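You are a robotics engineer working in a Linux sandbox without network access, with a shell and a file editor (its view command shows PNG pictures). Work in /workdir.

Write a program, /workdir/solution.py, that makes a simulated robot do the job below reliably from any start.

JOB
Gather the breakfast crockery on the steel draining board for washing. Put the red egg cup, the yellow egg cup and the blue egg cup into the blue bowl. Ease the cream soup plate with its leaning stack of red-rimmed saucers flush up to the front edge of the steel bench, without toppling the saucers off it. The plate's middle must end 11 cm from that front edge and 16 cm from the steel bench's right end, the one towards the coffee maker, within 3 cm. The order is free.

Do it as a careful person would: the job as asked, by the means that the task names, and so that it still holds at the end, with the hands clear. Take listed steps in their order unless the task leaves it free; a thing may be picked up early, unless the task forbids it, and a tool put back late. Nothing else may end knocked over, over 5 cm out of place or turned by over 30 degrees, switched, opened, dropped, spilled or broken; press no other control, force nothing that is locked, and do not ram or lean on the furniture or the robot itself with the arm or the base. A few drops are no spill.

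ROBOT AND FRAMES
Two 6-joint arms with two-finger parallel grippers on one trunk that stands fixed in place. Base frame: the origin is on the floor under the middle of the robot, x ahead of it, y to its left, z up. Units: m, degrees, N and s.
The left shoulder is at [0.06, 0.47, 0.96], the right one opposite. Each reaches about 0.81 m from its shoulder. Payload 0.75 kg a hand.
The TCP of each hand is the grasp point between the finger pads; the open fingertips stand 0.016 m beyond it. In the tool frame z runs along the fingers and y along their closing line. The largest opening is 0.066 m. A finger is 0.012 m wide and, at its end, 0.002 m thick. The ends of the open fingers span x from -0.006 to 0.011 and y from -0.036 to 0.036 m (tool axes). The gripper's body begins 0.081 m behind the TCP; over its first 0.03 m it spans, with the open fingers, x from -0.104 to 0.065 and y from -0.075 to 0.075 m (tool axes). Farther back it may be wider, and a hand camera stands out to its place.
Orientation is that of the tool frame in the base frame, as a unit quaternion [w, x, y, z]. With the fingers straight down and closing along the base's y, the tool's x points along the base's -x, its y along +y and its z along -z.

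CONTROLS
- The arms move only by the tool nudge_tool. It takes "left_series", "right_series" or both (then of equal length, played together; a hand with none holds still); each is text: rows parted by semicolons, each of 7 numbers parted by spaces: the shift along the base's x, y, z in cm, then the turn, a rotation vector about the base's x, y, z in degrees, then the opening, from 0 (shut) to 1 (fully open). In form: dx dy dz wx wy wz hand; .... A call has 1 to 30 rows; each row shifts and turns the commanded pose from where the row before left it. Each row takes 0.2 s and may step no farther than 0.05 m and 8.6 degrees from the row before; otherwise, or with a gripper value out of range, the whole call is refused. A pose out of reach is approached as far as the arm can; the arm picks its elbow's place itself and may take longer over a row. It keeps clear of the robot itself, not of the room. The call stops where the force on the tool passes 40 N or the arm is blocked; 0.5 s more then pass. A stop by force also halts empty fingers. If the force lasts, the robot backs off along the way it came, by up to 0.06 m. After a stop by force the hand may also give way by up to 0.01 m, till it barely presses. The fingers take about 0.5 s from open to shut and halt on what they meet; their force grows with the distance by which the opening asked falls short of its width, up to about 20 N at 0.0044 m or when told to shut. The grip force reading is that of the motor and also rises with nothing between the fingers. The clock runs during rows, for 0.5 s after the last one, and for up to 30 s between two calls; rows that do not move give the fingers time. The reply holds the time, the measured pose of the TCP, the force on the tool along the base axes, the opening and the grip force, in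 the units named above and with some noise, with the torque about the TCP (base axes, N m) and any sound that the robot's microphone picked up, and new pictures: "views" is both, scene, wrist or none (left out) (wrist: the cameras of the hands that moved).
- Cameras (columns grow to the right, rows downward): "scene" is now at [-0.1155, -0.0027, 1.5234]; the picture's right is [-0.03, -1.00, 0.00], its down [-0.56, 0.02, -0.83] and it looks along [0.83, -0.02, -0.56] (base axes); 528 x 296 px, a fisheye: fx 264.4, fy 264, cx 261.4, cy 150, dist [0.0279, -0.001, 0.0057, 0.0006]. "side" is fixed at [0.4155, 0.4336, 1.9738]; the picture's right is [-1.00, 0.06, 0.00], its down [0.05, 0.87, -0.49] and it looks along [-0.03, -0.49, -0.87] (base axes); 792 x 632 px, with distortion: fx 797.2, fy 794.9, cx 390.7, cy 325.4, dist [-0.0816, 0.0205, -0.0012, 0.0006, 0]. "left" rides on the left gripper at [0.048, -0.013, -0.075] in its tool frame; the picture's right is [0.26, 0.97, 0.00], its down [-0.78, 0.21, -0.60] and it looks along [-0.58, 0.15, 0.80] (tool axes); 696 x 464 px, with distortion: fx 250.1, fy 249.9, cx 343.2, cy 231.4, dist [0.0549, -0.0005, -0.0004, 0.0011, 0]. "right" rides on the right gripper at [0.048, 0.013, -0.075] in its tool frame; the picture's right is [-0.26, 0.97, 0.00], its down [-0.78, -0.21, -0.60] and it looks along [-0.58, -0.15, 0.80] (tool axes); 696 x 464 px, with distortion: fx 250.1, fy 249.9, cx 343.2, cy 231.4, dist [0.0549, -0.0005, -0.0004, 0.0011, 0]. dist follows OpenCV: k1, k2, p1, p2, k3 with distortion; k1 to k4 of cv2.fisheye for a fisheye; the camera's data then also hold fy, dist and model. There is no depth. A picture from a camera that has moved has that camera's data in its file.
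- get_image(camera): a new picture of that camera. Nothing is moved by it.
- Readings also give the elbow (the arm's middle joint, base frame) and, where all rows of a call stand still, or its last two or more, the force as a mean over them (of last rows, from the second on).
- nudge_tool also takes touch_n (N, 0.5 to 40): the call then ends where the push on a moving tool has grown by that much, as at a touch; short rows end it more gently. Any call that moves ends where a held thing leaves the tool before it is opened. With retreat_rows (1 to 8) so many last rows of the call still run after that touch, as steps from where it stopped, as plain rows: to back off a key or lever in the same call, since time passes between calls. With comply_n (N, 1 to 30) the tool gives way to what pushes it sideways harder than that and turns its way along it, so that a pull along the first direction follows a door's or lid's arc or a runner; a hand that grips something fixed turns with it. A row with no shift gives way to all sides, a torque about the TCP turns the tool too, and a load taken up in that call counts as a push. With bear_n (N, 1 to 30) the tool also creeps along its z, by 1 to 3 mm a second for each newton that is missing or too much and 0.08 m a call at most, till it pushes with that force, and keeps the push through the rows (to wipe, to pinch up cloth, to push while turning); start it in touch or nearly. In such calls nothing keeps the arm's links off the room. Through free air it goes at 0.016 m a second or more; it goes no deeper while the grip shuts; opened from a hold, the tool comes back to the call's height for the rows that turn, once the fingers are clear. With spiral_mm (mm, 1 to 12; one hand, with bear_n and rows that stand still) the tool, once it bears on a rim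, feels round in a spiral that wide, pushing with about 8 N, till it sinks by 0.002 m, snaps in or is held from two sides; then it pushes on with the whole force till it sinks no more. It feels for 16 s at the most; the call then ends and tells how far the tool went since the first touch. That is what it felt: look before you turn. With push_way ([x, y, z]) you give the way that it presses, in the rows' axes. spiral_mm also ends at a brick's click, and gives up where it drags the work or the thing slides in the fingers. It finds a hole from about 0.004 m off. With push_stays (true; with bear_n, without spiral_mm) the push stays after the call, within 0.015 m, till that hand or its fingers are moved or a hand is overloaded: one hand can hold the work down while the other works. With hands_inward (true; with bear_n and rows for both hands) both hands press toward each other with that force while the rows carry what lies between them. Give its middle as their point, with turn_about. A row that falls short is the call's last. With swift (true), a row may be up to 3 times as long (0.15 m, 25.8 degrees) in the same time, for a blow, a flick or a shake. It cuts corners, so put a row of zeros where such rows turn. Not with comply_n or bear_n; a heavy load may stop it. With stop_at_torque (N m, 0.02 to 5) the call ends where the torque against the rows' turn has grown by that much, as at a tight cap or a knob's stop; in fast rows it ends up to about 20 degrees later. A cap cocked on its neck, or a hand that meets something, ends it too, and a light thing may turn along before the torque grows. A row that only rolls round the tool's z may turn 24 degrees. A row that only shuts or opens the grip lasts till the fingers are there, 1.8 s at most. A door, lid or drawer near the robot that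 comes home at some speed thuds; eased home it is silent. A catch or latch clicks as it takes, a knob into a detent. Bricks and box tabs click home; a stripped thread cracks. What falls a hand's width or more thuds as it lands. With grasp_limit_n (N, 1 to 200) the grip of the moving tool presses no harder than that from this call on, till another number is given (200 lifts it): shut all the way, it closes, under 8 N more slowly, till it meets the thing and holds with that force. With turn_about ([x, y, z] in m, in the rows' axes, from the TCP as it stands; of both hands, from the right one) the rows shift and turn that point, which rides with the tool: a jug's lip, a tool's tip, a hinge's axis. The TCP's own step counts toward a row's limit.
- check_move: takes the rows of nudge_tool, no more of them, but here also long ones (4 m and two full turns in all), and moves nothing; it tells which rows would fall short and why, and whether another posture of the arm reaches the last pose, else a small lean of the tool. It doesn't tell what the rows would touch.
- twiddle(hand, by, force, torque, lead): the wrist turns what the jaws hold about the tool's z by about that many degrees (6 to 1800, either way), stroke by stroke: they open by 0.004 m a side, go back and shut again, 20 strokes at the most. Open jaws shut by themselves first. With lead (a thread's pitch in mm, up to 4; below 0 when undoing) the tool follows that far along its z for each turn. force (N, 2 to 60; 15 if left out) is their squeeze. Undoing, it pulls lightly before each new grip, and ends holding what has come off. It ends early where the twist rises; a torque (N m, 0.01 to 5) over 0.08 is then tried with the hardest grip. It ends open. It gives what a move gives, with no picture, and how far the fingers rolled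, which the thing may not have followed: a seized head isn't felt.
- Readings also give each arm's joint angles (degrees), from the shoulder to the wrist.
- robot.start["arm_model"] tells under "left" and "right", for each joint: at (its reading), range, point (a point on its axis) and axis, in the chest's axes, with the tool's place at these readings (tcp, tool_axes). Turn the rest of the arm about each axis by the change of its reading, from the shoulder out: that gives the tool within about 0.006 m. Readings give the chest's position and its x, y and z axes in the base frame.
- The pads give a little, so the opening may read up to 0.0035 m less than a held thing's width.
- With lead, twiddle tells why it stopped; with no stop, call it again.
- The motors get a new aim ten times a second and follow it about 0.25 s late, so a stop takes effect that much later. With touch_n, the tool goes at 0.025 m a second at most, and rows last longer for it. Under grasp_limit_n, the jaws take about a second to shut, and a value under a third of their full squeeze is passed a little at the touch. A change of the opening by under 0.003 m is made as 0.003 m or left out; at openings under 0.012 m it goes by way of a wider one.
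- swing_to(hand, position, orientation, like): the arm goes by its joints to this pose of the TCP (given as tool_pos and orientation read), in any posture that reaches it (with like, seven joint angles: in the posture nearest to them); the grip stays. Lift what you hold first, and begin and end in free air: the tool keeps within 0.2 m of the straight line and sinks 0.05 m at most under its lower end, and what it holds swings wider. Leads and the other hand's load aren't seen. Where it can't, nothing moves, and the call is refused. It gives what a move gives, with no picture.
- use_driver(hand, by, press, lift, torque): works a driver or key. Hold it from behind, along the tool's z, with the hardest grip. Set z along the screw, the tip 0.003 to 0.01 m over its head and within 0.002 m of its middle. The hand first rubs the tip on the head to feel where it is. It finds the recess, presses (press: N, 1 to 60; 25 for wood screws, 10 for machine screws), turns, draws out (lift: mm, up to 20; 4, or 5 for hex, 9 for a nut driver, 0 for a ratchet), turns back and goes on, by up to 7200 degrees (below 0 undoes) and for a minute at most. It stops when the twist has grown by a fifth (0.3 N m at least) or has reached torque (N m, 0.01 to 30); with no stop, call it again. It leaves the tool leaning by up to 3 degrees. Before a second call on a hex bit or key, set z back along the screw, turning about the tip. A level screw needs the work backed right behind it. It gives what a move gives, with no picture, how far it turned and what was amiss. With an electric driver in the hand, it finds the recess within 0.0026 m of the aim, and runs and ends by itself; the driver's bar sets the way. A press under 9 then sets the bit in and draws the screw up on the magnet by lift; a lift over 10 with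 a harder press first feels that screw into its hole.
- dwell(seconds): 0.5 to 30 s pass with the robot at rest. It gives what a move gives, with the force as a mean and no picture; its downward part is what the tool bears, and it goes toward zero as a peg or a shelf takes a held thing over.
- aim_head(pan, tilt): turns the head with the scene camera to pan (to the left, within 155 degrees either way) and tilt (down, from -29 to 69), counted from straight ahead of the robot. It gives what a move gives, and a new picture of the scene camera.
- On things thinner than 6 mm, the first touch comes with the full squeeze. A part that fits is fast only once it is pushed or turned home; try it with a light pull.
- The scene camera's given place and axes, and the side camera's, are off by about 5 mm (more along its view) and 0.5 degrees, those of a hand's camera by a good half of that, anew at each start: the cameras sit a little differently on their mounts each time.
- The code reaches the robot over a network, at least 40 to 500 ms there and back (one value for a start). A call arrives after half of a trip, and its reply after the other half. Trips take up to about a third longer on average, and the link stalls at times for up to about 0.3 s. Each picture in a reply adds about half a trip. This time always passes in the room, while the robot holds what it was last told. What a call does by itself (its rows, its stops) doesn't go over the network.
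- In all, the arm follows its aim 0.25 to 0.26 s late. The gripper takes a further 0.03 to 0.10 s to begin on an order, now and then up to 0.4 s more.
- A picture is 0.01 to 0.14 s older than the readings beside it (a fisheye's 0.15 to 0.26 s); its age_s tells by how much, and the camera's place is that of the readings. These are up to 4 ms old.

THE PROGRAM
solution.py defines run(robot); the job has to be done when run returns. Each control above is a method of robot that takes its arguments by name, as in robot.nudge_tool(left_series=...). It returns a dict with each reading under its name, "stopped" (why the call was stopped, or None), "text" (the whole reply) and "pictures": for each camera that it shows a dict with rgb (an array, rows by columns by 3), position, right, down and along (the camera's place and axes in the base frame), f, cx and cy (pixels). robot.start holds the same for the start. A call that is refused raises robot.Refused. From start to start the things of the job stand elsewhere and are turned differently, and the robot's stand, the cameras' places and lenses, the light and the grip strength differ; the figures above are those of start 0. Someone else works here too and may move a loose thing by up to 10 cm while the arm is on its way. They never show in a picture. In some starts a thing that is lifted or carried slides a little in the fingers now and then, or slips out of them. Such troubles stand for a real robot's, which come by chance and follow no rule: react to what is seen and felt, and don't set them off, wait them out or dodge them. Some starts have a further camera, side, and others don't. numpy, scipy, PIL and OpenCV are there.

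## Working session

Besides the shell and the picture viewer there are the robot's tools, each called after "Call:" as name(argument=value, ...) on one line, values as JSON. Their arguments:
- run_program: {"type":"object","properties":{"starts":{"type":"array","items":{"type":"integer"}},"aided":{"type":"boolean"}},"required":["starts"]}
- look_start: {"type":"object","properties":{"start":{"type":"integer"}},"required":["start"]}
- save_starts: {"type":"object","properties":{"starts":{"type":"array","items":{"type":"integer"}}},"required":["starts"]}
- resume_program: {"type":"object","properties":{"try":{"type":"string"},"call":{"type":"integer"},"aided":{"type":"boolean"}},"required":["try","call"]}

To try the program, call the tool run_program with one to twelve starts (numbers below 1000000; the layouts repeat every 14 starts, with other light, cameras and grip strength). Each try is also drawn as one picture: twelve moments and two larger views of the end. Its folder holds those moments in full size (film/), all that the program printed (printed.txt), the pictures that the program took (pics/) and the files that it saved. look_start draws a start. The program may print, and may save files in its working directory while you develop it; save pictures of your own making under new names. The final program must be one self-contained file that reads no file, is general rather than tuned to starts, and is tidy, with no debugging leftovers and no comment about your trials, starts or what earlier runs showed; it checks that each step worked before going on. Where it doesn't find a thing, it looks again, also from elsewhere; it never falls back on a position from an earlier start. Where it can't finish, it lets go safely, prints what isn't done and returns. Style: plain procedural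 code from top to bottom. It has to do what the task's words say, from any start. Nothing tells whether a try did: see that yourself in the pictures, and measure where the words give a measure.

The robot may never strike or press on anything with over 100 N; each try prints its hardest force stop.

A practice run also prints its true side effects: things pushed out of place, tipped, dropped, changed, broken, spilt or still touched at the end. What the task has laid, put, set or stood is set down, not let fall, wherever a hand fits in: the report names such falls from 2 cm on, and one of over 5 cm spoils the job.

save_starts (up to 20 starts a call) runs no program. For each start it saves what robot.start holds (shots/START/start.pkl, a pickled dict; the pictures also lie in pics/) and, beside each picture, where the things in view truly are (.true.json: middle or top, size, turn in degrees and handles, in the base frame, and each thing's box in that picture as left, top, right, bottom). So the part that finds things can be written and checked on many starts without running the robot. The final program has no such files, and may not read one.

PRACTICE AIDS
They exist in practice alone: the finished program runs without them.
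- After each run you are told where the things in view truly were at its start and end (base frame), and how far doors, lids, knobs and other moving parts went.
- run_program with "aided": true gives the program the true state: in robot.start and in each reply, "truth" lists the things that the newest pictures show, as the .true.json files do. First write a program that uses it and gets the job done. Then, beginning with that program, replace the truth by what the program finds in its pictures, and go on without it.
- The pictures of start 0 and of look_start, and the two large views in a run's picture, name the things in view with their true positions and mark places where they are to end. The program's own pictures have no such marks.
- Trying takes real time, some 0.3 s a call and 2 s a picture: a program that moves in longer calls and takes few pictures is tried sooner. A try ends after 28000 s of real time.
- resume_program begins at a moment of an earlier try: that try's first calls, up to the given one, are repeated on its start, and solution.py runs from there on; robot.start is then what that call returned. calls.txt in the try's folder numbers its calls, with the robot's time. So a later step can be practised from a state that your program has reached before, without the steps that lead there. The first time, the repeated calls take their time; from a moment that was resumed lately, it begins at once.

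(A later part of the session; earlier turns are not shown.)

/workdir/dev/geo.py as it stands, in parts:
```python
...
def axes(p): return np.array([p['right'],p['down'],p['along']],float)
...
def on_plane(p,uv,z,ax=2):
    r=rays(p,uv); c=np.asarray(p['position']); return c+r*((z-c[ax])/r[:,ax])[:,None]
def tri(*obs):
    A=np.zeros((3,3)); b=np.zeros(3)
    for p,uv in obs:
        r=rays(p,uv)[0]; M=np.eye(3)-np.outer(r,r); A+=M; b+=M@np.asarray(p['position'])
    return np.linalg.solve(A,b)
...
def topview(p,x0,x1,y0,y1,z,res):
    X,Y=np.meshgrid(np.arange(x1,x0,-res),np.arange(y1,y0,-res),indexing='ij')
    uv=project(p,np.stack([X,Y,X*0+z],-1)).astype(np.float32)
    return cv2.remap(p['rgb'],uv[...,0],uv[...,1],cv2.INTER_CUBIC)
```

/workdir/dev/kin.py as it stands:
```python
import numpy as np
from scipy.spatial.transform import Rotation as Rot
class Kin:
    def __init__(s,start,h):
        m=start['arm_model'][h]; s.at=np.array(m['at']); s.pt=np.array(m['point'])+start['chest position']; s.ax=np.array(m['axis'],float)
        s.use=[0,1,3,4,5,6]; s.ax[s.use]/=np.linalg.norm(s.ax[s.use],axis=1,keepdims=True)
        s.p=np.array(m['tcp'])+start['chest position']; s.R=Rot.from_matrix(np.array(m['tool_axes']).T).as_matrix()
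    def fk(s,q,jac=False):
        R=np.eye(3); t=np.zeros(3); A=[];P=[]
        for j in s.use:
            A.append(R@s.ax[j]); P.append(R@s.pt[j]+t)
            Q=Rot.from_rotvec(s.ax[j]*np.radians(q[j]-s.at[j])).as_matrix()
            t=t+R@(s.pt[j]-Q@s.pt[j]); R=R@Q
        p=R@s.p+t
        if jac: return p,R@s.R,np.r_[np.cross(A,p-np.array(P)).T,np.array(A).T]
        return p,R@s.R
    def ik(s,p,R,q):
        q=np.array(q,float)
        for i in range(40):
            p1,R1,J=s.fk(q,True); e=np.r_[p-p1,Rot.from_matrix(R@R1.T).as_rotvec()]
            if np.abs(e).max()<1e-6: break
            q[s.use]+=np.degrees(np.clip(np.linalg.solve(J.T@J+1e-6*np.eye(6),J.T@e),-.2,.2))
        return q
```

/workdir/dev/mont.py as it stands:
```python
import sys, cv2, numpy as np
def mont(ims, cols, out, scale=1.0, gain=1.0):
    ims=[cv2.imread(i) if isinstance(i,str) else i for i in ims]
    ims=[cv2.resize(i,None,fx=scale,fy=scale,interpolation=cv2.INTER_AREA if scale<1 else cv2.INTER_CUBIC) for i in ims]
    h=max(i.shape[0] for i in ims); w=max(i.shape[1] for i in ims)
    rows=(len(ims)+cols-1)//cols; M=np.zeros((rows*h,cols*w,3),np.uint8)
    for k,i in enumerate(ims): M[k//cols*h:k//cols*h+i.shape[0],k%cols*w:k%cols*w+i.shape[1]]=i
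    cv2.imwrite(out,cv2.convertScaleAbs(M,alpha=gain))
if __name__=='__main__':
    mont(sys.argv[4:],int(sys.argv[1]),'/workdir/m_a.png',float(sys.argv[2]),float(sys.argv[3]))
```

```bash
cd /workdir/dev; cat > lag2.py <<'E'
import pickle,sys
from kin import *
np.set_printoptions(precision=1,suppress=True,linewidth=160)
start,L=pickle.load(open(f'../runs/004_start{sys.argv[1]}/log.pkl','rb'))
k=Kin(start,'left')
for i,l in enumerate(L):
    h=l['h']; r=l['r']
    if h!='left' or not int(sys.argv[2])<=i<int(sys.argv[3]): continue
    q=np.array(r[h+'_joint angles']); qc=k.ik(l['p'],Rot.from_quat(l['R']).as_matrix(),q)
    print(i,r['time'],'%.3f'%np.hypot(*(l['p']-k.pt[1])[:2]),q[k.use],(qc-q)[k.use],(r[h+'_tool_pos']-l['p'])*1000,r[h+'_contact_force'])
E
python3 lag2.py 4 1 30; python3 lag2.py 4 50 60; grep -n -i -E "short|stretch" ../runs/004_start4/calls.txt | head -3; head -3 ../runs/004_start4/calls.txt | cut -c1-300
```

```text
1 5.7 0.697 [58.5 48.4 31.4  1.3 59.3 -0.8] [ 0.2  2.8 -5.5 -1.3  1.8  0.8] [-4.8  5.2 -3.7] [-15.7, 22.7, -6.3]
2 6.9 0.697 [58.4 48.8 37.4  1.6 53.9 -1. ] [ 0.3  0.3 -3.7 -1.6  1.4  1. ] [ -3.4   3.1 -20.4] [12.8, -22.6, 4.8]
3 7.9 0.677 [58.4 43.2 48.9  1.7 48.7 -1.2] [ 0.3 -1.7 -1.1 -1.7  0.2  1.2] [ -2.3   0.8 -27.8] [14.9, -25.7, 2.4]
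4 9.1 0.677 [58.5 42.9 43.2  1.8 54.3 -1.3] [ 0.2 -0.7 -2.5 -1.8  0.9  1.3] [ -3.2   0.8 -24.1] [-3.0, 3.6, -7.8]
5 11.3 0.570 [46.2 27.8 64.7  1.4 64.6 -1.3] [ 0.5 -1.3 -1.1 -1.4  0.8  1.3] [ -0.3  -0.1 -19.4] [15.4, -16.4, 1.0]
6 12.3 0.570 [46.2 27.6 68.2  1.4 61.6 -1.2] [ 0.5 -1.  -1.1 -1.4  0.1  1.2] [ -2.    2.4 -16.5] [15.2, -15.1, 2.9]
7 13.4 0.550 [46.2 23.7 74.9  1.3 58.9 -1.2] [ 0.5 -1.4 -0.8 -1.3  0.2  1.2] [ -1.4   1.6 -18.4] [15.0, -15.5, 2.3]
8 14.6 0.550 [46.2 23.1 70.6  1.4 64.  -1.2] [ 0.5 -1.2 -1.6 -1.4  0.6  1.2] [ -2.3   1.8 -22.2] [1.2, -3.3, -7.6]
9 16.2 0.629 [41.6 34.1 53.1  1.7 61.  -1.8] [ 0.7  1.2 -1.8 -1.7 -0.2  1.8] [-3.4  6.5  0.3] [-16.0, 13.9, -4.9]
10 17.2 0.629 [41.6 34.5 55.4  1.7 57.3 -1.8] [ 0.7  0.7 -0.1 -1.7 -0.4  1.8] [0.5 4.  5.6] [1.6, -1.5, 6.3]
11 18.2 0.609 [41.6 31.9 64.2  1.6 53.7 -1.7] [ 0.7 -1.7 -0.3 -1.6 -0.4  1.7] [  1.2   3.2 -20.8] [19.2, -16.4, 2.1]
12 19.4 0.609 [41.6 31.6 59.9  1.7 58.7 -1.8] [ 0.7 -1.6 -1.5 -1.7  0.2  1.8] [  0.4   3.3 -26. ] [2.8, -1.4, -8.3]
13 21.7 0.467 [48.6 12.1 84.6  1.3 69.7 -1.8] [ 1.  -0.9 -0.1 -1.3 -0.4  1.8] [ 2.7  3.2 -7.9] [12.2, -12.1, 0.6]
14 22.7 0.467 [48.6 12.  87.9  1.3 66.6 -1.8] [ 1.  -0.3 -0.3 -1.3 -0.9  1.8] [ 0.1  5.3 -4.6] [10.1, -11.4, 3.5]
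15 23.7 0.447 [48.8  9.1 92.7  1.3 65.  -1.7] [ 0.8 -1.2  0.1 -1.3 -0.7  1.7] [ 0.8  2.3 -8.7] [11.7, -12.2, 1.6]
16 24.9 0.447 [48.9  8.1 89.   1.3 70.  -1.4] [ 0.7 -0.9 -0.9 -1.3 -0.2  1.4] [ -1.3   3.  -13.1] [3.0, -1.3, -7.8]
17 26.1 0.431 [44.6  5.2 93.7  1.1 67.8 -1.1] [ 0.1 -0.9 -0.1 -1.1 -0.7  1.1] [-3.6 -0.5 -7.5] [11.7, -12.7, 3.3]
18 27.1 0.431 [44.3  5.2 96.8  1.2 64.3 -1.3] [ 0.4 -0.2 -0.1 -1.2 -0.9  1.3] [-3.4  2.1 -3.1] [8.1, -9.0, 3.0]
19 28.2 0.411 [ 44.2   2.  101.2   1.3  63.6  -1.3] [ 0.5 -0.7  0.1 -1.3 -1.2  1.3] [-2.8  1.3 -5.2] [10.6, -12.1, 2.2]
20 29.4 0.411 [44.1  1.1 97.4  1.3 68.6 -1.3] [ 0.6 -0.7 -0.7 -1.3 -0.6  1.3] [ -3.2   2.5 -10.3] [1.6, -2.5, -7.5]
21 30.8 0.478 [46.5 11.9 82.8  1.3 70.2 -1.1] [ 0.7  1.4 -1.3 -1.3  0.   1.1] [-3.   6.4  3.2] [-9.3, 11.8, -6.7]
22 31.8 0.478 [46.5 12.6 84.8  1.3 67.5 -1.1] [ 0.7  1.2 -0.1 -1.3 -0.9  1.1] [-1.2  4.9  8.4] [1.5, 0.0, 6.4]
23 32.8 0.458 [46.5 11.2 89.6  1.3 66.1 -1.1] [ 0.7 -1.2  0.4 -1.3 -1.1  1.1] [ 0.3  2.2 -7.9] [13.4, -13.0, 2.3]
24 34.0 0.458 [46.5 10.5 85.7  1.3 71.  -1.2] [ 0.7 -1.3 -0.4 -1.3 -0.5  1.2] [ -0.2   2.4 -13. ] [1.2, -2.0, -7.8]
25 35.9 0.344 [ 46.2 -11.3 111.3   1.4  66.3  -1.7] [ 1.  -0.5  0.6 -1.4 -1.4  1.7] [ 0.2  2.5 -0.6] [9.0, -10.0, 3.9]
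26 36.9 0.344 [ 46.1 -11.4 114.7   1.5  62.4  -1.8] [ 1.1  0.4  0.3 -1.5 -1.4  1.8] [-0.9  4.1  3.5] [5.6, -6.7, 4.5]
27 37.9 0.324 [ 46.2 -14.7 118.1   1.4  62.4  -1.8] [ 1.  -0.1  0.6 -1.4 -1.3  1.8] [0.  2.  1.9] [7.7, -11.3, 0.8]
28 39.1 0.324 [ 46.2 -15.8 114.5   1.5  67.9  -1.8] [ 1.  -0.1 -0.6 -1.5 -0.9  1.8] [-2.9  4.6 -4.4] [1.9, -2.9, -8.2]
29 41.5 0.493 [58.3 16.  77.3  1.2 71.9 -1.1] [ 1.   0.5 -0.3 -1.2 -0.3  1.1] [2.4 4.7 1.2] [-7.9, 13.4, -5.7]
50 68.2 0.698 [43.1 51.6 33.3  2.  56.4 -1.7] [ 0.6 -2.2 -0.1 -2.  -1.   1.7] [ -0.5   2.4 -29.3] [27.0, -26.6, 2.0]
51 69.2 0.678 [43.1 44.  46.8  2.  50.1 -1.8] [ 0.6 -2.3  0.6 -2.  -1.3  1.8] [  0.4   1.5 -23.8] [22.8, -22.2, 2.5]
52 70.4 0.678 [43.1 43.5 40.2  2.  55.9 -1.8] [ 0.6 -1.   0.2 -2.  -0.7  1.8] [  0.3   1.  -12.6] [-11.0, 10.8, -7.6]
53 72.2 0.705 [52.1 54.7 19.5  1.6 63.6 -1.2] [ 0.6  1.1 -2.1 -1.6  0.2  1.2] [-0.6  3.2 -1.7] [-11.5, 16.2, -3.8]
54 73.3 0.705 [52.1 54.3 28.7  1.8 57.1 -1.4] [ 0.6 -2.5  0.5 -1.8 -1.   1.4] [  0.8   1.7 -29.1] [21.9, -28.4, 2.9]
55 74.3 0.685 [52.2 45.6 44.5  2.1 49.7 -1.7] [ 0.5 -2.4  0.7 -2.1 -1.1  1.7] [  0.8   0.7 -25.8] [18.9, -26.4, 2.1]
56 75.5 0.685 [52.2 45.3 38.8  2.1 55.3 -1.8] [ 0.5 -1.1 -1.1 -2.1 -0.1  1.8] [ -0.7   1.2 -21.7] [-4.1, 4.5, -7.7]
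57 76.7 0.629 [54.  51.9 15.2  0.3 76.5  0.6] [ 7.   0.   0.  -3.5  0.   6.5] [ 76.8   4.  -76.3] [-6.1, 10.4, -1.5]
58 81.8 0.196 [  6.8 -30.1 115.4   4.4  73.7  -8.8] [  7.9   2.9 -18.8  -4.4  37.    8.7] [ 77.9   3.3 -72.1] [10.4, -2.5, 4.8]
1 2.5 s nudge_tool
2 5.7 s nudge_tool
3 6.9 s nudge_tool
```

```bash
cd /workdir/dev; python3 -c "
import cv2,numpy as np
from mont import mont
d='/workdir/runs/002_start0/pics/'
def g(f):
    im=cv2.imread(d+f)[140:]; im=(255*(im/255.)**0.5).astype('uint8'); im=cv2.resize(im,None,fx=2,fy=2,interpolation=cv2.INTER_CUBIC)
    for x in range(0,696,50): cv2.putText(im,str(x),(2*x,12),0,0.4,(0,0,255)); cv2.line(im,(2*x,0),(2*x,20),(0,0,255))
    return im
mont([g('000_right.png'),g('016_right.png')],1,'/workdir/m_a.png')
"
```

```text
(no output)
```

View /workdir/m_a.png

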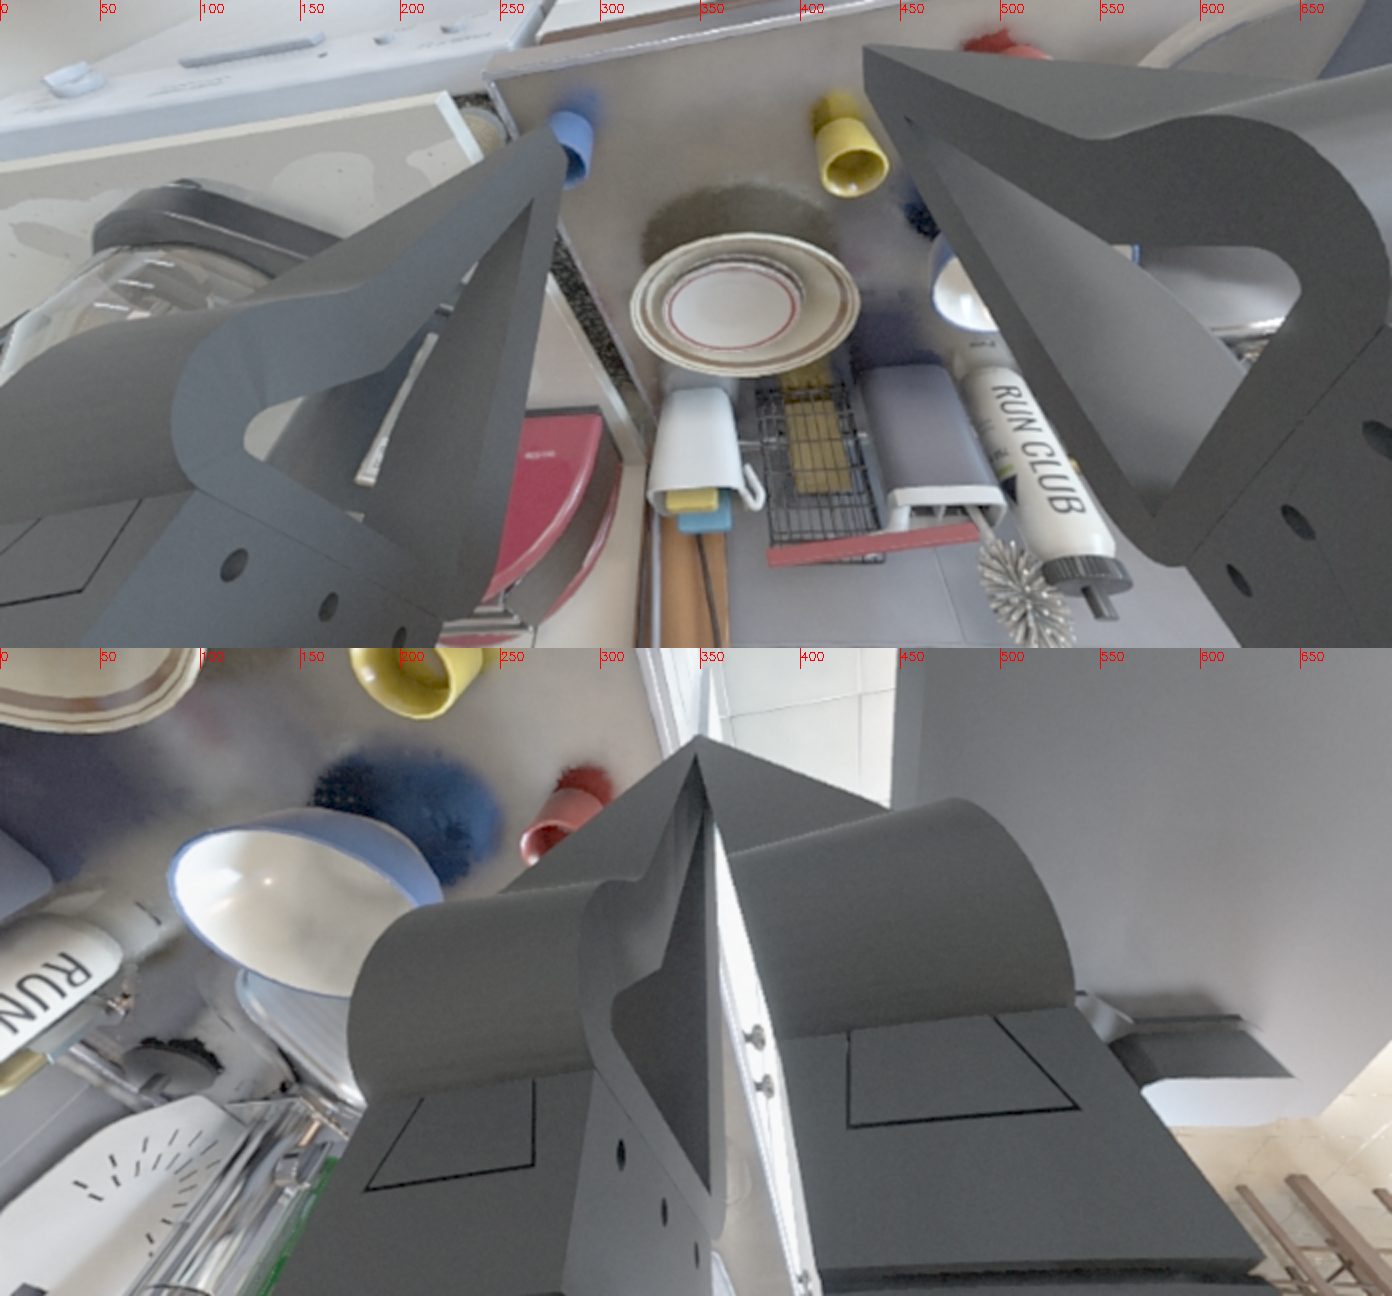

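```bash
cd /workdir/dev; python3 -c "
from geo import *
from scipy.spatial.transform import Rotation as Rot
np.set_printoptions(precision=1,suppress=True)
s=start(0); p=dict(s['pictures']['right']); w,x,y,z=s['right_orientation']; R=Rot.from_quat([x,y,z,w]).as_matrix()
for k in('right','down','along'): p[k]=R.T@p[k]
p['position']=R.T@(p['position']-s['right_tool_pos']); print(p['position']*1000,axes(p).round(4).tolist())
po=dict(p); po['position']=p['position']+[0,0.033,0]
O=lambda x,y:(x/2-.25,140+y/2-.25); C=lambda x,y:(x/2-.25,140+(y-648)/2-.25)
for n,a,b in [('tip',(548,128),(697,736)),('h1',(234,564),(621,1154)),('h2',(328,606),(664,1212)),('h3',(400,638),(696,1255)),('base',(195,488),(592,1070)),('apex',(175,390),(579,960)),('kink',(345,290),(640,880)),('mx',(440,620),(712,1195)),('r1',(82,592),(534,1165)),('r2',(143,499),(534,1081)),('inner',(530,207),(699,790))]:
    print(n,tri((po,O(*a)),(p,C(*b)))*1000)
for n,b,x in [('obase',(365,1095),0.022),('oapex',(349,1020),0.026),('ostart',(430,905),0.024)]: print(n,on_plane(p,[C(*b)],x,0)*1000)
print('tips',on_plane(p,[O(548,128),O(565,152),O(864,45),O(864,88)],0.016)*1000,on_plane(p,[C(699,736)],0.016)*1000)
"
```

```text
[ 50.6  12.7 -74.7] [[-0.2567, 0.9665, 0.0004], [-0.7755, -0.2056, -0.5968], [-0.5768, -0.1534, 0.8023]]
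tip [ 5.9  3.  18.5]
h1 [ 11.1  -3.  -58.4]
h2 [ -0.5  -3.  -58.5]
h3 [-12.4  -3.2 -58.4]
base [ 17.7  -3.2 -55.5]
apex [ 24.8  -2.1 -51.5]
kink [ 19.4  -0.5 -37.6]
mx [-15.3  -1.6 -54.6]
r1 [ 17.8  -6.1 -61.3]
r2 [ 17.7  -7.7 -55.6]
inner [ 4.6  3.4 -3.8]
obase [[ 22.  -17.6 -57.2]]
oapex [[ 26. -18. -54.]]
ostart [[ 24.  -19.3 -40.7]]
tips [[  6.7 -28.9  16. ]
 [  0.2 -27.9  16. ]
 [  7.9  35.3  16. ]
 [ -1.   34.9  16. ]] [[ 7.5  3.6 16. ]]
```

```bash
cd /workdir/dev; cat > p_head.py <<'E'
import cv2
import numpy as np
from types import SimpleNamespace
from scipy.spatial.transform import Rotation

BENCH_Z = 0.90
UP = np.array([0.0, 0.0, 1.0])
FULL_OPENING = 0.066
HAND_LENGTH = 0.20
WRIST_REACH = 0.600
JOINTS = [0, 1, 3, 4, 5, 6]
PARKING = {"left": np.array([0.22, 0.42, 1.15]), "right": np.array([0.17, -0.33, 1.15])}


class Unfinished(Exception):
    pass

E
cat > p_move.py <<'E'

# ---------------------------------------------------------------- arm motion

def turn(vector):
    return Rotation.from_rotvec(vector).as_matrix()


def turn_between(start, end):
    return Rotation.from_matrix(end @ start.T).as_rotvec()


def heading(degrees):
    return np.array([np.cos(np.radians(degrees)), np.sin(np.radians(degrees)), 0.0])


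def attitude(yaw, tilt):
    """Tool axes with a level closing line, the fingers tilted from plumb towards yaw."""
    z = heading(yaw) * np.sin(np.radians(tilt)) - UP * np.cos(np.radians(tilt))
    y = heading(yaw + 90)
    return np.column_stack([np.cross(y, z), y, z])


def read_arm(start, hand):
    model, chest = start["arm_model"][hand], np.array(start["chest position"])
    points = np.array(model["point"]) + chest
    return SimpleNamespace(
        at=np.array(model["at"]), points=points, axes=np.array(model["axis"]), shoulder=points[1],
        tcp=np.array(model["tcp"]) + chest,
        tool=Rotation.from_matrix(np.array(model["tool_axes"]).T).as_matrix(),
        slack=np.zeros(7), opening=FULL_OPENING)


def forward(arm, angles):
    """Tool position, tool axes and Jacobian at these joint angles."""
    rotation, shift, axes, points = np.eye(3), np.zeros(3), [], []
    for j in JOINTS:
        axis = arm.axes[j] / np.linalg.norm(arm.axes[j])
        axes.append(rotation @ axis)
        points.append(rotation @ arm.points[j] + shift)
        step = turn(axis * np.radians(angles[j] - arm.at[j]))
        shift = shift + rotation @ (arm.points[j] - step @ arm.points[j])
        rotation = rotation @ step
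    tcp = rotation @ arm.tcp + shift
    jacobian = np.hstack([np.cross(axes, tcp - np.array(points)), axes]).T
    return tcp, rotation @ arm.tool, jacobian


def inverse(arm, position, tool, angles):
    angles = angles.copy()
    for _ in range(30):
        tcp, axes, jacobian = forward(arm, angles)
        miss = np.concatenate([position - tcp, turn_between(axes, tool)])
        if np.abs(miss).max() < 2e-5:
            break
        step = np.linalg.solve(jacobian.T @ jacobian + 1e-6 * np.eye(6), jacobian.T @ miss)
        angles[JOINTS] += np.degrees(step / max(1.0, np.abs(step).max() / 0.15))
        angles[3] = max(angles[3], 8.0)
    return angles


def overreach(arm, position, tool):
    """How far the wrist would lie beyond its reach; negative within it."""
    return np.linalg.norm(position - HAND_LENGTH * tool[:, 2] - arm.shoulder, axis=-1) - WRIST_REACH


def bearing(arm, position):
    return np.degrees(np.arctan2(position[1] - arm.shoulder[1], position[0] - arm.shoulder[0]))


def tool_pose(job, hand):
    w, x, y, z = job.now[hand + "_orientation"]
    return np.array(job.now[hand + "_tool_pos"]), Rotation.from_quat([x, y, z, w]).as_matrix()


def slack_limit(arm, position):
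    """Degrees by which each joint trails its command through friction."""
    radius = np.linalg.norm((position - arm.shoulder)[:2])
    return np.array([0.12, 2.2 * radius, 0.0, 0.45, 0.15, 0.2, 0.15])


def send_rows(job, hand, rows):
    text = ";".join(" ".join("%.4f" % value for value in row) for row in rows)
    job.now = job.robot.nudge_tool(**{hand + "_series": text}, views="none")


def stride(job, hand, position, tool, step):
    """One call along the straight line to a pose, each joint led by its slack. True at the line's end."""
    arm = job.arms[hand]
    here, held = tool_pose(job, hand)
    angles = np.array(job.now[hand + "_joint angles"])
    origin = forward(arm, angles)[0]
    swing = turn_between(held, tool)
    count = int(max(1, np.ceil(np.linalg.norm(position - here) / step), np.ceil(np.linalg.norm(swing) / 0.08)))
    aim = angles + arm.slack
    last, rows = forward(arm, aim), []
    for k in range(1, count + 1):
        point, axes = origin + (position - here) * k / count, turn(swing * k / count) @ held
        outward = point - HAND_LENGTH * axes[:, 2] - arm.shoulder
        point = point - outward / np.linalg.norm(outward) * max(0.0, overreach(arm, point, axes) - 0.003)
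        ahead = inverse(arm, point, axes, angles)
        limit = slack_limit(arm, point)
        slack = np.clip(aim - angles + 6 * (ahead - angles), -limit, limit)
        pose = forward(arm, ahead + slack)
        shift, spin = 100 * (pose[0] - last[0]), np.degrees(turn_between(last[1], pose[1]))
        parts = int(max(np.linalg.norm(shift) // 4.5, np.linalg.norm(spin) // 8)) + 1
        if len(rows) + parts > 30:
            break
        rows += [[*shift / parts, *spin / parts, arm.opening / FULL_OPENING]] * parts
        angles, aim, last, reached = ahead, ahead + slack, pose, k == count
    send_rows(job, hand, rows)
    limit = slack_limit(arm, tool_pose(job, hand)[0])
    arm.slack = np.clip(aim - job.now[hand + "_joint angles"], -limit, limit)
    if job.now["stopped"]:
        arm.slack = np.zeros(7)
    return reached and not job.now["stopped"]


def move(job, hand, position, tool=None, step=0.025, within=0.01):
    """Go straight to a pose. False if the arm is stopped on the way time and again."""
    position = np.asarray(position, float)
    tool = tool_pose(job, hand)[1] if tool is None else tool
    stops = trims = 0
    while stops < 3:
        if stride(job, hand, position, tool, step):
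            trims += 1
            if trims > 3 or np.linalg.norm(tool_pose(job, hand)[0] - position) <= within:
                return True
        stops += bool(job.now["stopped"])
    return False


def set_opening(job, hand, width):
    job.arms[hand].opening = float(np.clip(width, 0.0, FULL_OPENING))
    send_rows(job, hand, [[0, 0, 0, 0, 0, 0, job.arms[hand].opening / FULL_OPENING]] * 4)
    return job.now[hand + "_grip_width"]


def look(job, camera):
    return job.robot.get_image(camera=camera)["pictures"][camera]

E
cat > e4.py <<'E'
import pickle
np.set_printoptions(precision=1,suppress=True,linewidth=160)
_stride=stride
def stride(job,hand,position,tool,step):
    p0=tool_pose(job,hand)[0]; ok=_stride(job,hand,position,tool,step); p,R=tool_pose(job,hand)
    print(hand,job.now['time'],'d',(position-p0)*1000,'err',(p-position)*1000,'%.1f'%np.degrees(np.linalg.norm(turn_between(R,tool))),'F%.0f'%np.linalg.norm(job.now[hand+'_contact_force']),'q4',job.now[hand+'_joint angles'][3],job.now['stopped'] or '')
    return ok
def run(robot):
    job=SimpleNamespace(robot=robot,now=robot.start,arms={h:read_arm(robot.start,h) for h in PARKING}); L=[]
    def pic(c,tag):
        r=robot.get_image(camera=c); L.append(dict(tag=tag,cam=c,pic=r['pictures'][c],truth=r['truth'],now={k:v for k,v in job.now.items() if k not in('truth','pictures','arm_model')})); return r['truth']
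    def park(h): move(job,h,PARKING[h],attitude(bearing(job.arms[h],PARKING[h]),0))
    def mintilt(h,p):
        for t in range(15,50):
            if overreach(job.arms[h],p,attitude(bearing(job.arms[h],p),t))<-0.003: break
        return t
    park('left'); park('right'); job.now=robot.aim_head(pan=-5,tilt=45)
    T=pic('scene','survey')
    get=lambda n:[np.array(t['centre']) for t in T if t['name']==n]
    b=get('bowl')[0]; pl=get('soup plate')[0]; cups=sorted(get('egg cup'),key=lambda c:-c[1])
    tb=mintilt('left',np.array([b[0],b[1],0.985])); print('tilt',tb)
    for h,c,t in (('left',cups[0],tb),('left',cups[1],tb),('right',cups[2],15)):
        g=c+[0,0,0.016]; t=max(t,mintilt(h,g+[0,0,0.03])); yaw=bearing(job.arms[h],g); R=attitude(yaw,t)
        if h=='right': 
            yb=bearing(job.arms['left'],b)
            for back,z in ((0.05,1.06),(0.03,1.02)):
                p=np.array([b[0],b[1],z])-back*heading(yb); move(job,'left',p,attitude(yb,tb),within=0.003); pic('left','bowl')
            move(job,'left',p+[0,0,0.05]-0.1*heading(yb)); park('left')
        for up,back in ((0.10,0.05),(0.05,0.025)):
            move(job,h,g+up*UP-back*heading(yaw),R,within=0.003); pic(h,'cup')
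        move(job,h,g+0.11*UP-0.05*heading(yaw),R)
    p=np.array([pl[0]-0.075,pl[1],1.0]); yaw=bearing(job.arms['right'],p)
    move(job,'right',p,attitude(yaw,mintilt('right',p)),within=0.003); set_opening(job,'right',0); pic('right','plate')
    move(job,'right',p-[0,0,0.03],within=0.003); pic('right','plate')
    move(job,'right',p+[-0.1,0,0.05])
    pickle.dump(L,open('log.pkl','wb'))
E
cat p_head.py p_move.py e4.py > ../solution.py
```

```text
(no output)
```

Call:
run_program(starts=[4,3], aided=true)

```text
start 4: the program ran to its end; ended at 66 s after 45 calls; force stops 0; side effects: none; picture: runs/005_start4/film.png
truly, at the start (base frame, m): egg cup middle [0.426, -0.251, 0.92], turned 109.0 degrees; bowl middle [0.645, 0.075, 0.932], turned 11.0 degrees; egg cup middle [0.52, 0.086, 0.92], turned -15.0 degrees; egg cup middle [0.38, -0.041, 0.92], turned -153.0 degrees; soup plate middle [0.6, -0.15, 0.92], turned -90.0 degrees; steel draining board top [0.55, -0.08, 0.9], turned -90.0 degrees; coffee maker switch middle [0.524, -0.386, 1.01], turned to -0.0 degrees (shut 0.0, open 24.0); small jar middle [0.43, -0.378, 0.851], turned -90.0 degrees; filter holder middle [0.444, -0.571, 1.15], turned -116.0 degrees; coffee maker middle [0.504, -0.505, 1.076], turned -136.0 degrees; saucer middle [0.605, -0.161, 0.925], turned -90.0 degrees; coffee maker water arm with the filter lid middle [0.465, -0.55, 1.228], turned to 0.0 degrees (shut 0.0, open 75.0); saucer middle [0.6, -0.156, 0.916], turned -90.0 degrees; coffee jug middle [0.446, -0.578, 1.024], turned -104.0 degrees; dishwasher power button middle [0.346, -0.383, 0.757], slid to -0.0 (shut 0.0, open 0.004); pull-out bread board middle [0.591, -0.096, 0.836], slid to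 0.0 (shut 0.0, open 0.32)
truly, at the end (base frame, m): egg cup middle [0.426, -0.251, 0.92], turned 109.0 degrees; bowl middle [0.645, 0.075, 0.932], turned 11.0 degrees; egg cup middle [0.52, 0.086, 0.92], turned -15.0 degrees; egg cup middle [0.38, -0.041, 0.92], turned -153.0 degrees; soup plate middle [0.6, -0.15, 0.92], turned -90.0 degrees; steel draining board top [0.55, -0.08, 0.9], turned -90.0 degrees; saucer middle [0.605, -0.161, 0.925], turned -90.0 degrees; saucer middle [0.6, -0.156, 0.916], turned -90.0 degrees; coffee maker switch middle [0.524, -0.386, 1.01], turned to -0.0 degrees (shut 0.0, open 24.0); pull-out bread board middle [0.591, -0.096, 0.836], slid to 0.0 (shut 0.0, open 0.32); small jar middle [0.43, -0.378, 0.851], turned -90.0 degrees; top sink bench drawer middle [0.558, -0.096, 0.745], slid to 0.0 (shut 0.0, open 0.38); coffee maker middle [0.504, -0.505, 1.076], turned -136.0 degrees; dishwasher power button middle [0.346, -0.383, 0.757], slid to -0.0 (shut 0.0, open 0.004); sink squeegee middle [0.795, -0.051, 1.001], turned -90.0 degrees; sponge middle [0.81, -0.239, 0.964]
truly, parts that move: coffee maker switch turns from 0 (shut) to 24 (open) degrees: -0 at the start, -0 to -0 on the way, -0 at the end; coffee maker water arm with the filter lid turns from 0 (shut) to 75 (open) degrees: 0 at the start, 0 to 0 on the way, 0 at the end; dishwasher power button slides from 0 (shut) to 4 (open) mm: -0 at the start, -0 to -0 on the way, -0 at the end; pull-out bread board slides from 0 (shut) to 320 (open) mm: 0 at the start, 0 to 0 on the way, 0 at the end; dishwasher start button slides from 0 (shut) to 4 (open) mm: -0 at the start, -0 to -0 on the way, -0 at the end; top sink bench drawer slides from 0 (shut) to 380 (open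) mm: 0 at the start, 0 to 0 on the way, 0 at the end; second sink bench drawer slides from 0 (shut) to 380 (open) mm: 0 at the start, 0 to 0 on the way, 0 at the end; tap spout turns from -50 (shut) to 50 (open) degrees: 18 at the start, 18 to 18 on the way, 18 at the end
left 3.8 d [-62.3 350.3   0.4] err [0.8 0.7 6.5] 1.4 F12 q4 100.4 
right 7.0 d [-119.4 -125.7   -0.3] err [-0.7  0.9  1.7] 0.6 F11 q4 100.7 
tilt 43
left 13.4 d [ 261.6 -303.6 -120.2] err [ -1.4   3.8 -12.6] 1.1 F14 q4 91.3 
left 14.5 d [ 1.4 -3.8 12.6] err [ 1.6 -3.  -1.1] 0.4 F8 q4 89.4 
left 15.5 d [-1.6  3.   1.1] err [-0.7 -2.1  0. ] 0.2 F15 q4 89.8 
left 17.4 d [ 19.9 -13.9 -50. ] err [-1.1  0.4 -0.4] 0.4 F8 q4 89.9 
left 19.5 d [-18.1  15.6  60.4] err [ 1.2 -0.5  1.2] 0.7 F8 q4 88.6 
left 21.7 d [-129.3 -116.1  -11.2] err [ 1.1 -1.1 -2. ] 0.3 F15 q4 88.3 
left 23.6 d [ 12.1 -20.1 -48. ] err [-1.6  0.2 -2.3] 0.3 F11 q4 88.5 
left 25.7 d [-11.6  21.   62.3] err [ 0.2 -1.6  3.7] 0.2 F8 q4 86.5 
left 28.7 d [249.9 103.2  10.3] err [-1.3 -3.4 -4.8] 0.3 F26 q4 48.5 
left 29.8 d [1.3 3.4 4.8] err [-0.4 -1.6  5.2] 0.2 F22 q4 46.4 
left 30.8 d [ 0.4  1.6 -5.2] err [1.2 0.  1.1] 0.2 F25 q4 47.1 
left 32.7 d [ 15.3 -11.2 -41.1] err [-0.   2.2 -3.7] 0.4 F10 q4 48.0 
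left 33.7 d [ 0.  -2.2  3.7] err [ 2.   0.7 -4. ] 0.4 F28 q4 46.7 
left 34.7 d [-2.  -0.7  4. ] err [ 0.9 -0.3  3.5] 0.1 F19 q4 45.2 
left 35.7 d [-0.9  0.3 -3.5] err [ 1.  -0.1  6.1] 0.4 F16 q4 44.8 
left 38.0 d [-83.8  56.1  43.9] err [ 2.3 -3.2 -2.2] 0.3 F20 q4 76.4 
left 42.6 d [-319.6  275.4   82.2] err [-0.4  0.8 11.4] 0.8 F12 q4 99.8 
left 43.7 d [  0.4  -0.8 -11.4] err [-2.3  1.5  1.1] 0.5 F13 q4 102.2 
right 46.7 d [ 216.1   54.8 -115. ] err [ 1.  -1.5 -3.2] 0.8 F13 q4 103.0 
right 47.7 d [-1.   1.5  3.2] err [ 2.7 -0.4 -2.2] 0.8 F5 q4 102.7 
right 48.8 d [-2.7  0.4  2.2] err [0.1 0.7 0.5] 0.2 F14 q4 102.8 
right 50.7 d [ 21.3  12.2 -50.5] err [-3.1 -1.8  0.4] 0.3 F7 q4 106.1 
right 51.7 d [ 3.1  1.8 -0.4] err [-2.7 -1.7 -4.7] 0.6 F11 q4 106.1 
right 52.8 d [2.7 1.7 4.7] err [ 0.6  0.8 -2.9] 0.4 F14 q4 105.3 
right 53.8 d [-0.6 -0.8  2.9] err [ 0.8  0.4 -3.1] 0.4 F18 q4 105.4 
right 55.7 d [-22.2 -13.3  63.1] err [2.1 0.6 1. ] 0.2 F9 q4 100.8 
right 58.3 d [139.8 126.1 -47. ] err [ 0.6 -0.6 -4.6] 0.3 F28 q4 55.3 
right 59.4 d [-0.6  0.6  4.6] err [0.2 0.5 1.3] 0.2 F29 q4 53.9 
right 63.1 d [ -0.8  -1.3 -31.3] err [0.6 0.9 2.3] 0.3 F27 q4 59.3 
right 65.6 d [-100.6   -0.9   77.7] err [2.3 1.1 0.5] 0.6 F21 q4 73.4

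start 3: the program ran to its end; ended at 67 s after 41 calls; force stops 0; side effects: none; picture: runs/005_start3/film.png
truly, at the start (base frame, m): egg cup middle [0.296, -0.1, 0.92], turned -81.0 degrees; bowl middle [0.555, 0.105, 0.932], turned 179.0 degrees; egg cup middle [0.347, 0.138, 0.92], turned -159.0 degrees; egg cup middle [0.283, 0.033, 0.92], turned 67.0 degrees; soup plate middle [0.5, -0.1, 0.92], turned -90.0 degrees; steel draining board top [0.45, -0.03, 0.9], turned -90.0 degrees; coffee maker switch middle [0.424, -0.336, 1.01], turned to -0.0 degrees (shut 0.0, open 24.0); saucer middle [0.505, -0.111, 0.925], turned -90.0 degrees; saucer middle [0.5, -0.106, 0.916], turned -90.0 degrees; small jar middle [0.33, -0.328, 0.851], turned -90.0 degrees; coffee maker middle [0.404, -0.455, 1.076], turned -136.0 degrees; coffee maker water arm with the filter lid middle [0.365, -0.5, 1.228], turned to 0.0 degrees (shut 0.0, open 75.0); filter holder middle [0.344, -0.521, 1.15], turned -116.0 degrees; pull-out bread board middle [0.491, -0.046, 0.836], slid to 0.0 (shut 0.0, open 0.32); coffee jug middle [0.346, -0.528, 1.024], turned -104.0 degrees; coffee maker tank lid middle [0.526, -0.438, 1.274], turned to 100.0 degrees (shut 0.0, open 105.0)
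truly, at the end (base frame, m): egg cup middle [0.296, -0.1, 0.92], turned -81.0 degrees; bowl middle [0.555, 0.105, 0.932], turned 179.0 degrees; egg cup middle [0.347, 0.138, 0.92], turned -159.0 degrees; egg cup middle [0.283, 0.033, 0.92], turned 67.0 degrees; soup plate middle [0.5, -0.1, 0.92], turned -90.0 degrees; steel draining board top [0.45, -0.03, 0.9], turned -90.0 degrees; saucer middle [0.505, -0.111, 0.925], turned -90.0 degrees; saucer middle [0.5, -0.106, 0.916], turned -90.0 degrees; coffee maker switch middle [0.424, -0.336, 1.01], turned to -0.0 degrees (shut 0.0, open 24.0); pull-out bread board middle [0.491, -0.046, 0.836], slid to 0.0 (shut 0.0, open 0.32); top sink bench drawer middle [0.458, -0.046, 0.745], slid to 0.0 (shut 0.0, open 0.38); coffee maker middle [0.404, -0.455, 1.076], turned -136.0 degrees; sink squeegee middle [0.695, -0.001, 1.001], turned -90.0 degrees; sponge middle [0.71, -0.189, 0.964]; plastic tub middle [0.722, -0.173, 0.964], turned -90.0 degrees; coffee jug middle [0.346, -0.528, 1.024], turned -104.0 degrees
truly, parts that move: coffee maker switch turns from 0 (shut) to 24 (open) degrees: -0 at the start, -0 to -0 on the way, -0 at the end; coffee maker water arm with the filter lid turns from 0 (shut) to 75 (open) degrees: 0 at the start, 0 to 0 on the way, 0 at the end; pull-out bread board slides from 0 (shut) to 320 (open) mm: 0 at the start, 0 to 0 on the way, 0 at the end; coffee maker tank lid turns from 0 (shut) to 105 (open) degrees: 100 at the start, 100 to 100 on the way, 100 at the end; dishwasher power button slides from 0 (shut) to 4 (open) mm: -0 at the start, -0 to -0 on the way, -0 at the end; dishwasher start button slides from 0 (shut) to 4 (open) mm: -0 at the start, -0 to -0 on the way, -0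 at the end; kettle switch turns from 0 (shut) to 14 (open) degrees: 0 at the start, 0 to 0 on the way, 0 at the end; top sink bench drawer slides from 0 (shut) to 380 (open) mm: 0 at the start, 0 to 0 on the way, 0 at the end
left 3.7 d [-55.1 325.6   0.9] err [-0.2  1.5  4.8] 1.3 F11 q4 101.1 
right 7.1 d [ -90.5 -203.5    0.7] err [0.2 0.6 4.1] 1.1 F13 q4 100.0 
tilt 18
left 13.3 d [  95.1 -246.7 -118.2] err [-2.5  1.9 -4.1] 0.9 F14 q4 103.6 
left 14.5 d [ 2.5 -1.9  4.1] err [-1.  -1.8 -0.5] 0.5 F12 q4 102.9 
left 16.8 d [ 17.4 -17.1 -49.5] err [-0.2 -0.1 -0.7] 0.4 F7 q4 105.1 
left 19.2 d [-16.2  19.   60.7] err [ 1.6 -0.7 -1.4] 0.5 F8 q4 101.3 
left 21.2 d [-55.6 -97.6  -8.6] err [ 0.3  0.8 -2.5] 0.4 F16 q4 91.7 
left 23.5 d [ 11.  -23.  -47.5] err [-2.3  0.6 -2.2] 0.5 F6 q4 93.2 
left 24.7 d [ 2.3 -0.6  2.2] err [-0.7 -1.4 -1.5] 0.1 F13 q4 93.0 
left 27.1 d [-10.6  23.6  61.5] err [ 1.3 -1.9 -1.3] 0.4 F8 q4 89.9 
left 30.3 d [253.2  59.1  15.3] err [ 0.1  0.  -7.2] 0.5 F26 q4 45.5 
left 31.4 d [-0.1 -0.   7.2] err [ 1.2 -0.3 -0.5] 0.4 F30 q4 42.7 
left 33.6 d [ 14.9 -11.6 -39.5] err [-0.1  0.2 -4.1] 0.4 F9 q4 45.1 
left 34.9 d [ 0.1 -0.2  4.1] err [ 0.9 -1.6 -2.4] 0.2 F12 q4 44.5 
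left 36.2 d [-0.9  1.6  2.4] err [-0.1 -1.1 -2.9] 0.2 F32 q4 44.9 
left 37.4 d [0.1 1.1 2.9] err [ 0.1  0.2 -0.3] 0.3 F31 q4 44.9 
left 40.2 d [-80.6  59.2  50.3] err [ 1.7 -0.3  5.3] 0.5 F19 q4 72.4 
left 44.2 d [-232.1  238.1   74.7] err [-0.7  3.2  9.6] 0.3 F12 q4 100.1 
left 45.4 d [ 0.7 -3.2 -9.6] err [-1.9  1.8  0. ] 0.4 F12 q4 102.4 
right 48.4 d [ 100.9  190.  -117.4] err [-1.7 -2.3 -3.9] 1.0 F15 q4 101.0 
right 49.5 d [1.7 2.3 3.9] err [ 0.5  1.  -0.7] 0.2 F10 q4 100.3 
right 52.0 d [ 13.   20.1 -49.3] err [ 0.2  1.1 -0.6] 0.1 F7 q4 102.4 
right 54.5 d [-13.7 -22.2  60.6] err [ 1.1  1.2 -4.2] 0.1 F9 q4 99.1 
right 56.9 d [154.8  41.  -41.8] err [-1.4  0.3 -4.4] 0.5 F21 q4 72.2 
right 58.1 d [ 1.4 -0.3  4.4] err [ 0.4  0.3 -3.6] 0.5 F7 q4 71.8 
right 59.4 d [-0.4 -0.3  3.6] err [1.2 0.9 0.7] 0.4 F25 q4 71.9 
right 64.0 d [ -1.4  -0.6 -30.9] err [ 0.5 -0.1  0.8] 0.2 F6 q4 77.1 
right 67.0 d [-100.5    0.1   79.2] err [ 2.9 -0.1  1.1] 0.3 F19 q4 82.2
```

```bash
cd /workdir/runs; cut -c1-150 005_start4/printed.txt
```

```text
left 3.8 d [-62.3 350.3   0.4] err [0.8 0.7 6.5] 1.4 F12 q4 100.4 
right 7.0 d [-119.4 -125.7   -0.3] err [-0.7  0.9  1.7] 0.6 F11 q4 100.7 
tilt 43
left 13.4 d [ 261.6 -303.6 -120.2] err [ -1.4   3.8 -12.6] 1.1 F14 q4 91.3 
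left 14.5 d [ 1.4 -3.8 12.6] err [ 1.6 -3.  -1.1] 0.4 F8 q4 89.4 
left 15.5 d [-1.6  3.   1.1] err [-0.7 -2.1  0. ] 0.2 F15 q4 89.8 
left 17.4 d [ 19.9 -13.9 -50. ] err [-1.1  0.4 -0.4] 0.4 F8 q4 89.9 
left 19.5 d [-18.1  15.6  60.4] err [ 1.2 -0.5  1.2] 0.7 F8 q4 88.6 
left 21.7 d [-129.3 -116.1  -11.2] err [ 1.1 -1.1 -2. ] 0.3 F15 q4 88.3 
left 23.6 d [ 12.1 -20.1 -48. ] err [-1.6  0.2 -2.3] 0.3 F11 q4 88.5 
left 25.7 d [-11.6  21.   62.3] err [ 0.2 -1.6  3.7] 0.2 F8 q4 86.5 
left 28.7 d [249.9 103.2  10.3] err [-1.3 -3.4 -4.8] 0.3 F26 q4 48.5 
left 29.8 d [1.3 3.4 4.8] err [-0.4 -1.6  5.2] 0.2 F22 q4 46.4 
left 30.8 d [ 0.4  1.6 -5.2] err [1.2 0.  1.1] 0.2 F25 q4 47.1 
left 32.7 d [ 15.3 -11.2 -41.1] err [-0.   2.2 -3.7] 0.4 F10 q4 48.0 
left 33.7 d [ 0.  -2.2  3.7] err [ 2.   0.7 -4. ] 0.4 F28 q4 46.7 
left 34.7 d [-2.  -0.7  4. ] err [ 0.9 -0.3  3.5] 0.1 F19 q4 45.2 
left 35.7 d [-0.9  0.3 -3.5] err [ 1.  -0.1  6.1] 0.4 F16 q4 44.8 
left 38.0 d [-83.8  56.1  43.9] err [ 2.3 -3.2 -2.2] 0.3 F20 q4 76.4 
left 42.6 d [-319.6  275.4   82.2] err [-0.4  0.8 11.4] 0.8 F12 q4 99.8 
left 43.7 d [  0.4  -0.8 -11.4] err [-2.3  1.5  1.1] 0.5 F13 q4 102.2 
right 46.7 d [ 216.1   54.8 -115. ] err [ 1.  -1.5 -3.2] 0.8 F13 q4 103.0 
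right 47.7 d [-1.   1.5  3.2] err [ 2.7 -0.4 -2.2] 0.8 F5 q4 102.7 
right 48.8 d [-2.7  0.4  2.2] err [0.1 0.7 0.5] 0.2 F14 q4 102.8 
right 50.7 d [ 21.3  12.2 -50.5] err [-3.1 -1.8  0.4] 0.3 F7 q4 106.1 
right 51.7 d [ 3.1  1.8 -0.4] err [-2.7 -1.7 -4.7] 0.6 F11 q4 106.1 
right 52.8 d [2.7 1.7 4.7] err [ 0.6  0.8 -2.9] 0.4 F14 q4 105.3 
right 53.8 d [-0.6 -0.8  2.9] err [ 0.8  0.4 -3.1] 0.4 F18 q4 105.4 
right 55.7 d [-22.2 -13.3  63.1] err [2.1 0.6 1. ] 0.2 F9 q4 100.8 
right 58.3 d [139.8 126.1 -47. ] err [ 0.6 -0.6 -4.6] 0.3 F28 q4 55.3 
right 59.4 d [-0.6  0.6  4.6] err [0.2 0.5 1.3] 0.2 F29 q4 53.9 
right 63.1 d [ -0.8  -1.3 -31.3] err [0.6 0.9 2.3] 0.3 F27 q4 59.3 
right 65.6 d [-100.6   -0.9   77.7] err [2.3 1.1 0.5] 0.6 F21 q4 73.4 
```

Call:
save_starts(starts=[20,21,22,23,24,25,26,27,28,29,30,31,32,33,34,35,36,37,38,39])

```text
shots/20: start.pkl, pics/000_scene.true.json, pics/000_right.true.json, pics/000_left.true.json, pics/000_side.true.json
shots/21: start.pkl, pics/000_scene.true.json, pics/000_right.true.json, pics/000_left.true.json, pics/000_side.true.json
shots/22: start.pkl, pics/000_scene.true.json, pics/000_right.true.json, pics/000_left.true.json, pics/000_side.true.json
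shots/23: start.pkl, pics/000_scene.true.json, pics/000_right.true.json, pics/000_left.true.json, pics/000_side.true.json
shots/24: start.pkl, pics/000_scene.true.json, pics/000_right.true.json, pics/000_left.true.json, pics/000_side.true.json
shots/25: start.pkl, pics/000_scene.true.json, pics/000_right.true.json, pics/000_left.true.json, pics/000_side.true.json
shots/26: start.pkl, pics/000_scene.true.json, pics/000_right.true.json, pics/000_left.true.json, pics/000_side.true.json
shots/27: start.pkl, pics/000_scene.true.json, pics/000_right.true.json, pics/000_left.true.json, pics/000_side.true.json
shots/28: start.pkl, pics/000_scene.true.json, pics/000_right.true.json, pics/000_left.true.json, pics/000_side.true.json
shots/29: start.pkl, pics/000_scene.true.json, pics/000_right.true.json, pics/000_left.true.json, pics/000_side.true.json
shots/30: start.pkl, pics/000_scene.true.json, pics/000_right.true.json, pics/000_left.true.json, pics/000_side.true.json
shots/31: start.pkl, pics/000_scene.true.json, pics/000_right.true.json, pics/000_left.true.json, pics/000_side.true.json
shots/32: start.pkl, pics/000_scene.true.json, pics/000_right.true.json, pics/000_left.true.json, pics/000_side.true.json
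shots/33: start.pkl, pics/000_scene.true.json, pics/000_right.true.json, pics/000_left.true.json, pics/000_side.true.json
shots/34: start.pkl, pics/000_scene.true.json, pics/000_right.true.json, pics/000_left.true.json, pics/000_side.true.json
shots/35: start.pkl, pics/000_scene.true.json, pics/000_right.true.json, pics/000_left.true.json, pics/000_side.true.json
shots/36: start.pkl, pics/000_scene.true.json, pics/000_right.true.json, pics/000_left.true.json, pics/000_side.true.json
shots/37: start.pkl, pics/000_scene.true.json, pics/000_right.true.json, pics/000_left.true.json, pics/000_side.true.json
shots/38: start.pkl, pics/000_scene.true.json, pics/000_right.true.json, pics/000_left.true.json, pics/000_side.true.json
shots/39: start.pkl, pics/000_scene.true.json, pics/000_right.true.json, pics/000_left.true.json, pics/000_side.true.json
```

```bash
cd /workdir/dev; cat >> geo.py <<'E'
def truth(i):
    th={}
    for f in glob.glob(f'/workdir/shots/{i}/pics/*.true.json'):
        for t in json.load(open(f))['things']: th[(t['name'],tuple(t.get('centre',t.get('top'))))]=t
    return list(th.values())
def named(T,n): return [np.array(t.get('centre',t.get('top'))) for t in T if t['name']==n]
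E
python3 -c "
from geo import *
from mont import mont
ims=[]
for i in range(0,40):
    s=start(i); T=truth(i); b=named(T,'steel draining board')[0]; c=b[:2]+[-0.21,-0.22]
    im=topview(s['pictures']['scene'],c[0]-0.08,c[0]+0.24,c[1]-0.08,c[1]+0.32,0.9,0.002)[...,::-1].copy()
    im=(255*(im/255.)**0.7).astype('uint8'); cv2.drawMarker(im,(160,120),(0,255,0),0,7); cv2.putText(im,str(i)+('' if 'side' in s['pictures'] else 'n'),(2,12),0,0.45,(0,255,255)); ims.append(im)
mont(ims,8,'/workdir/m_a.png')
"
```

```text
(no output)
```

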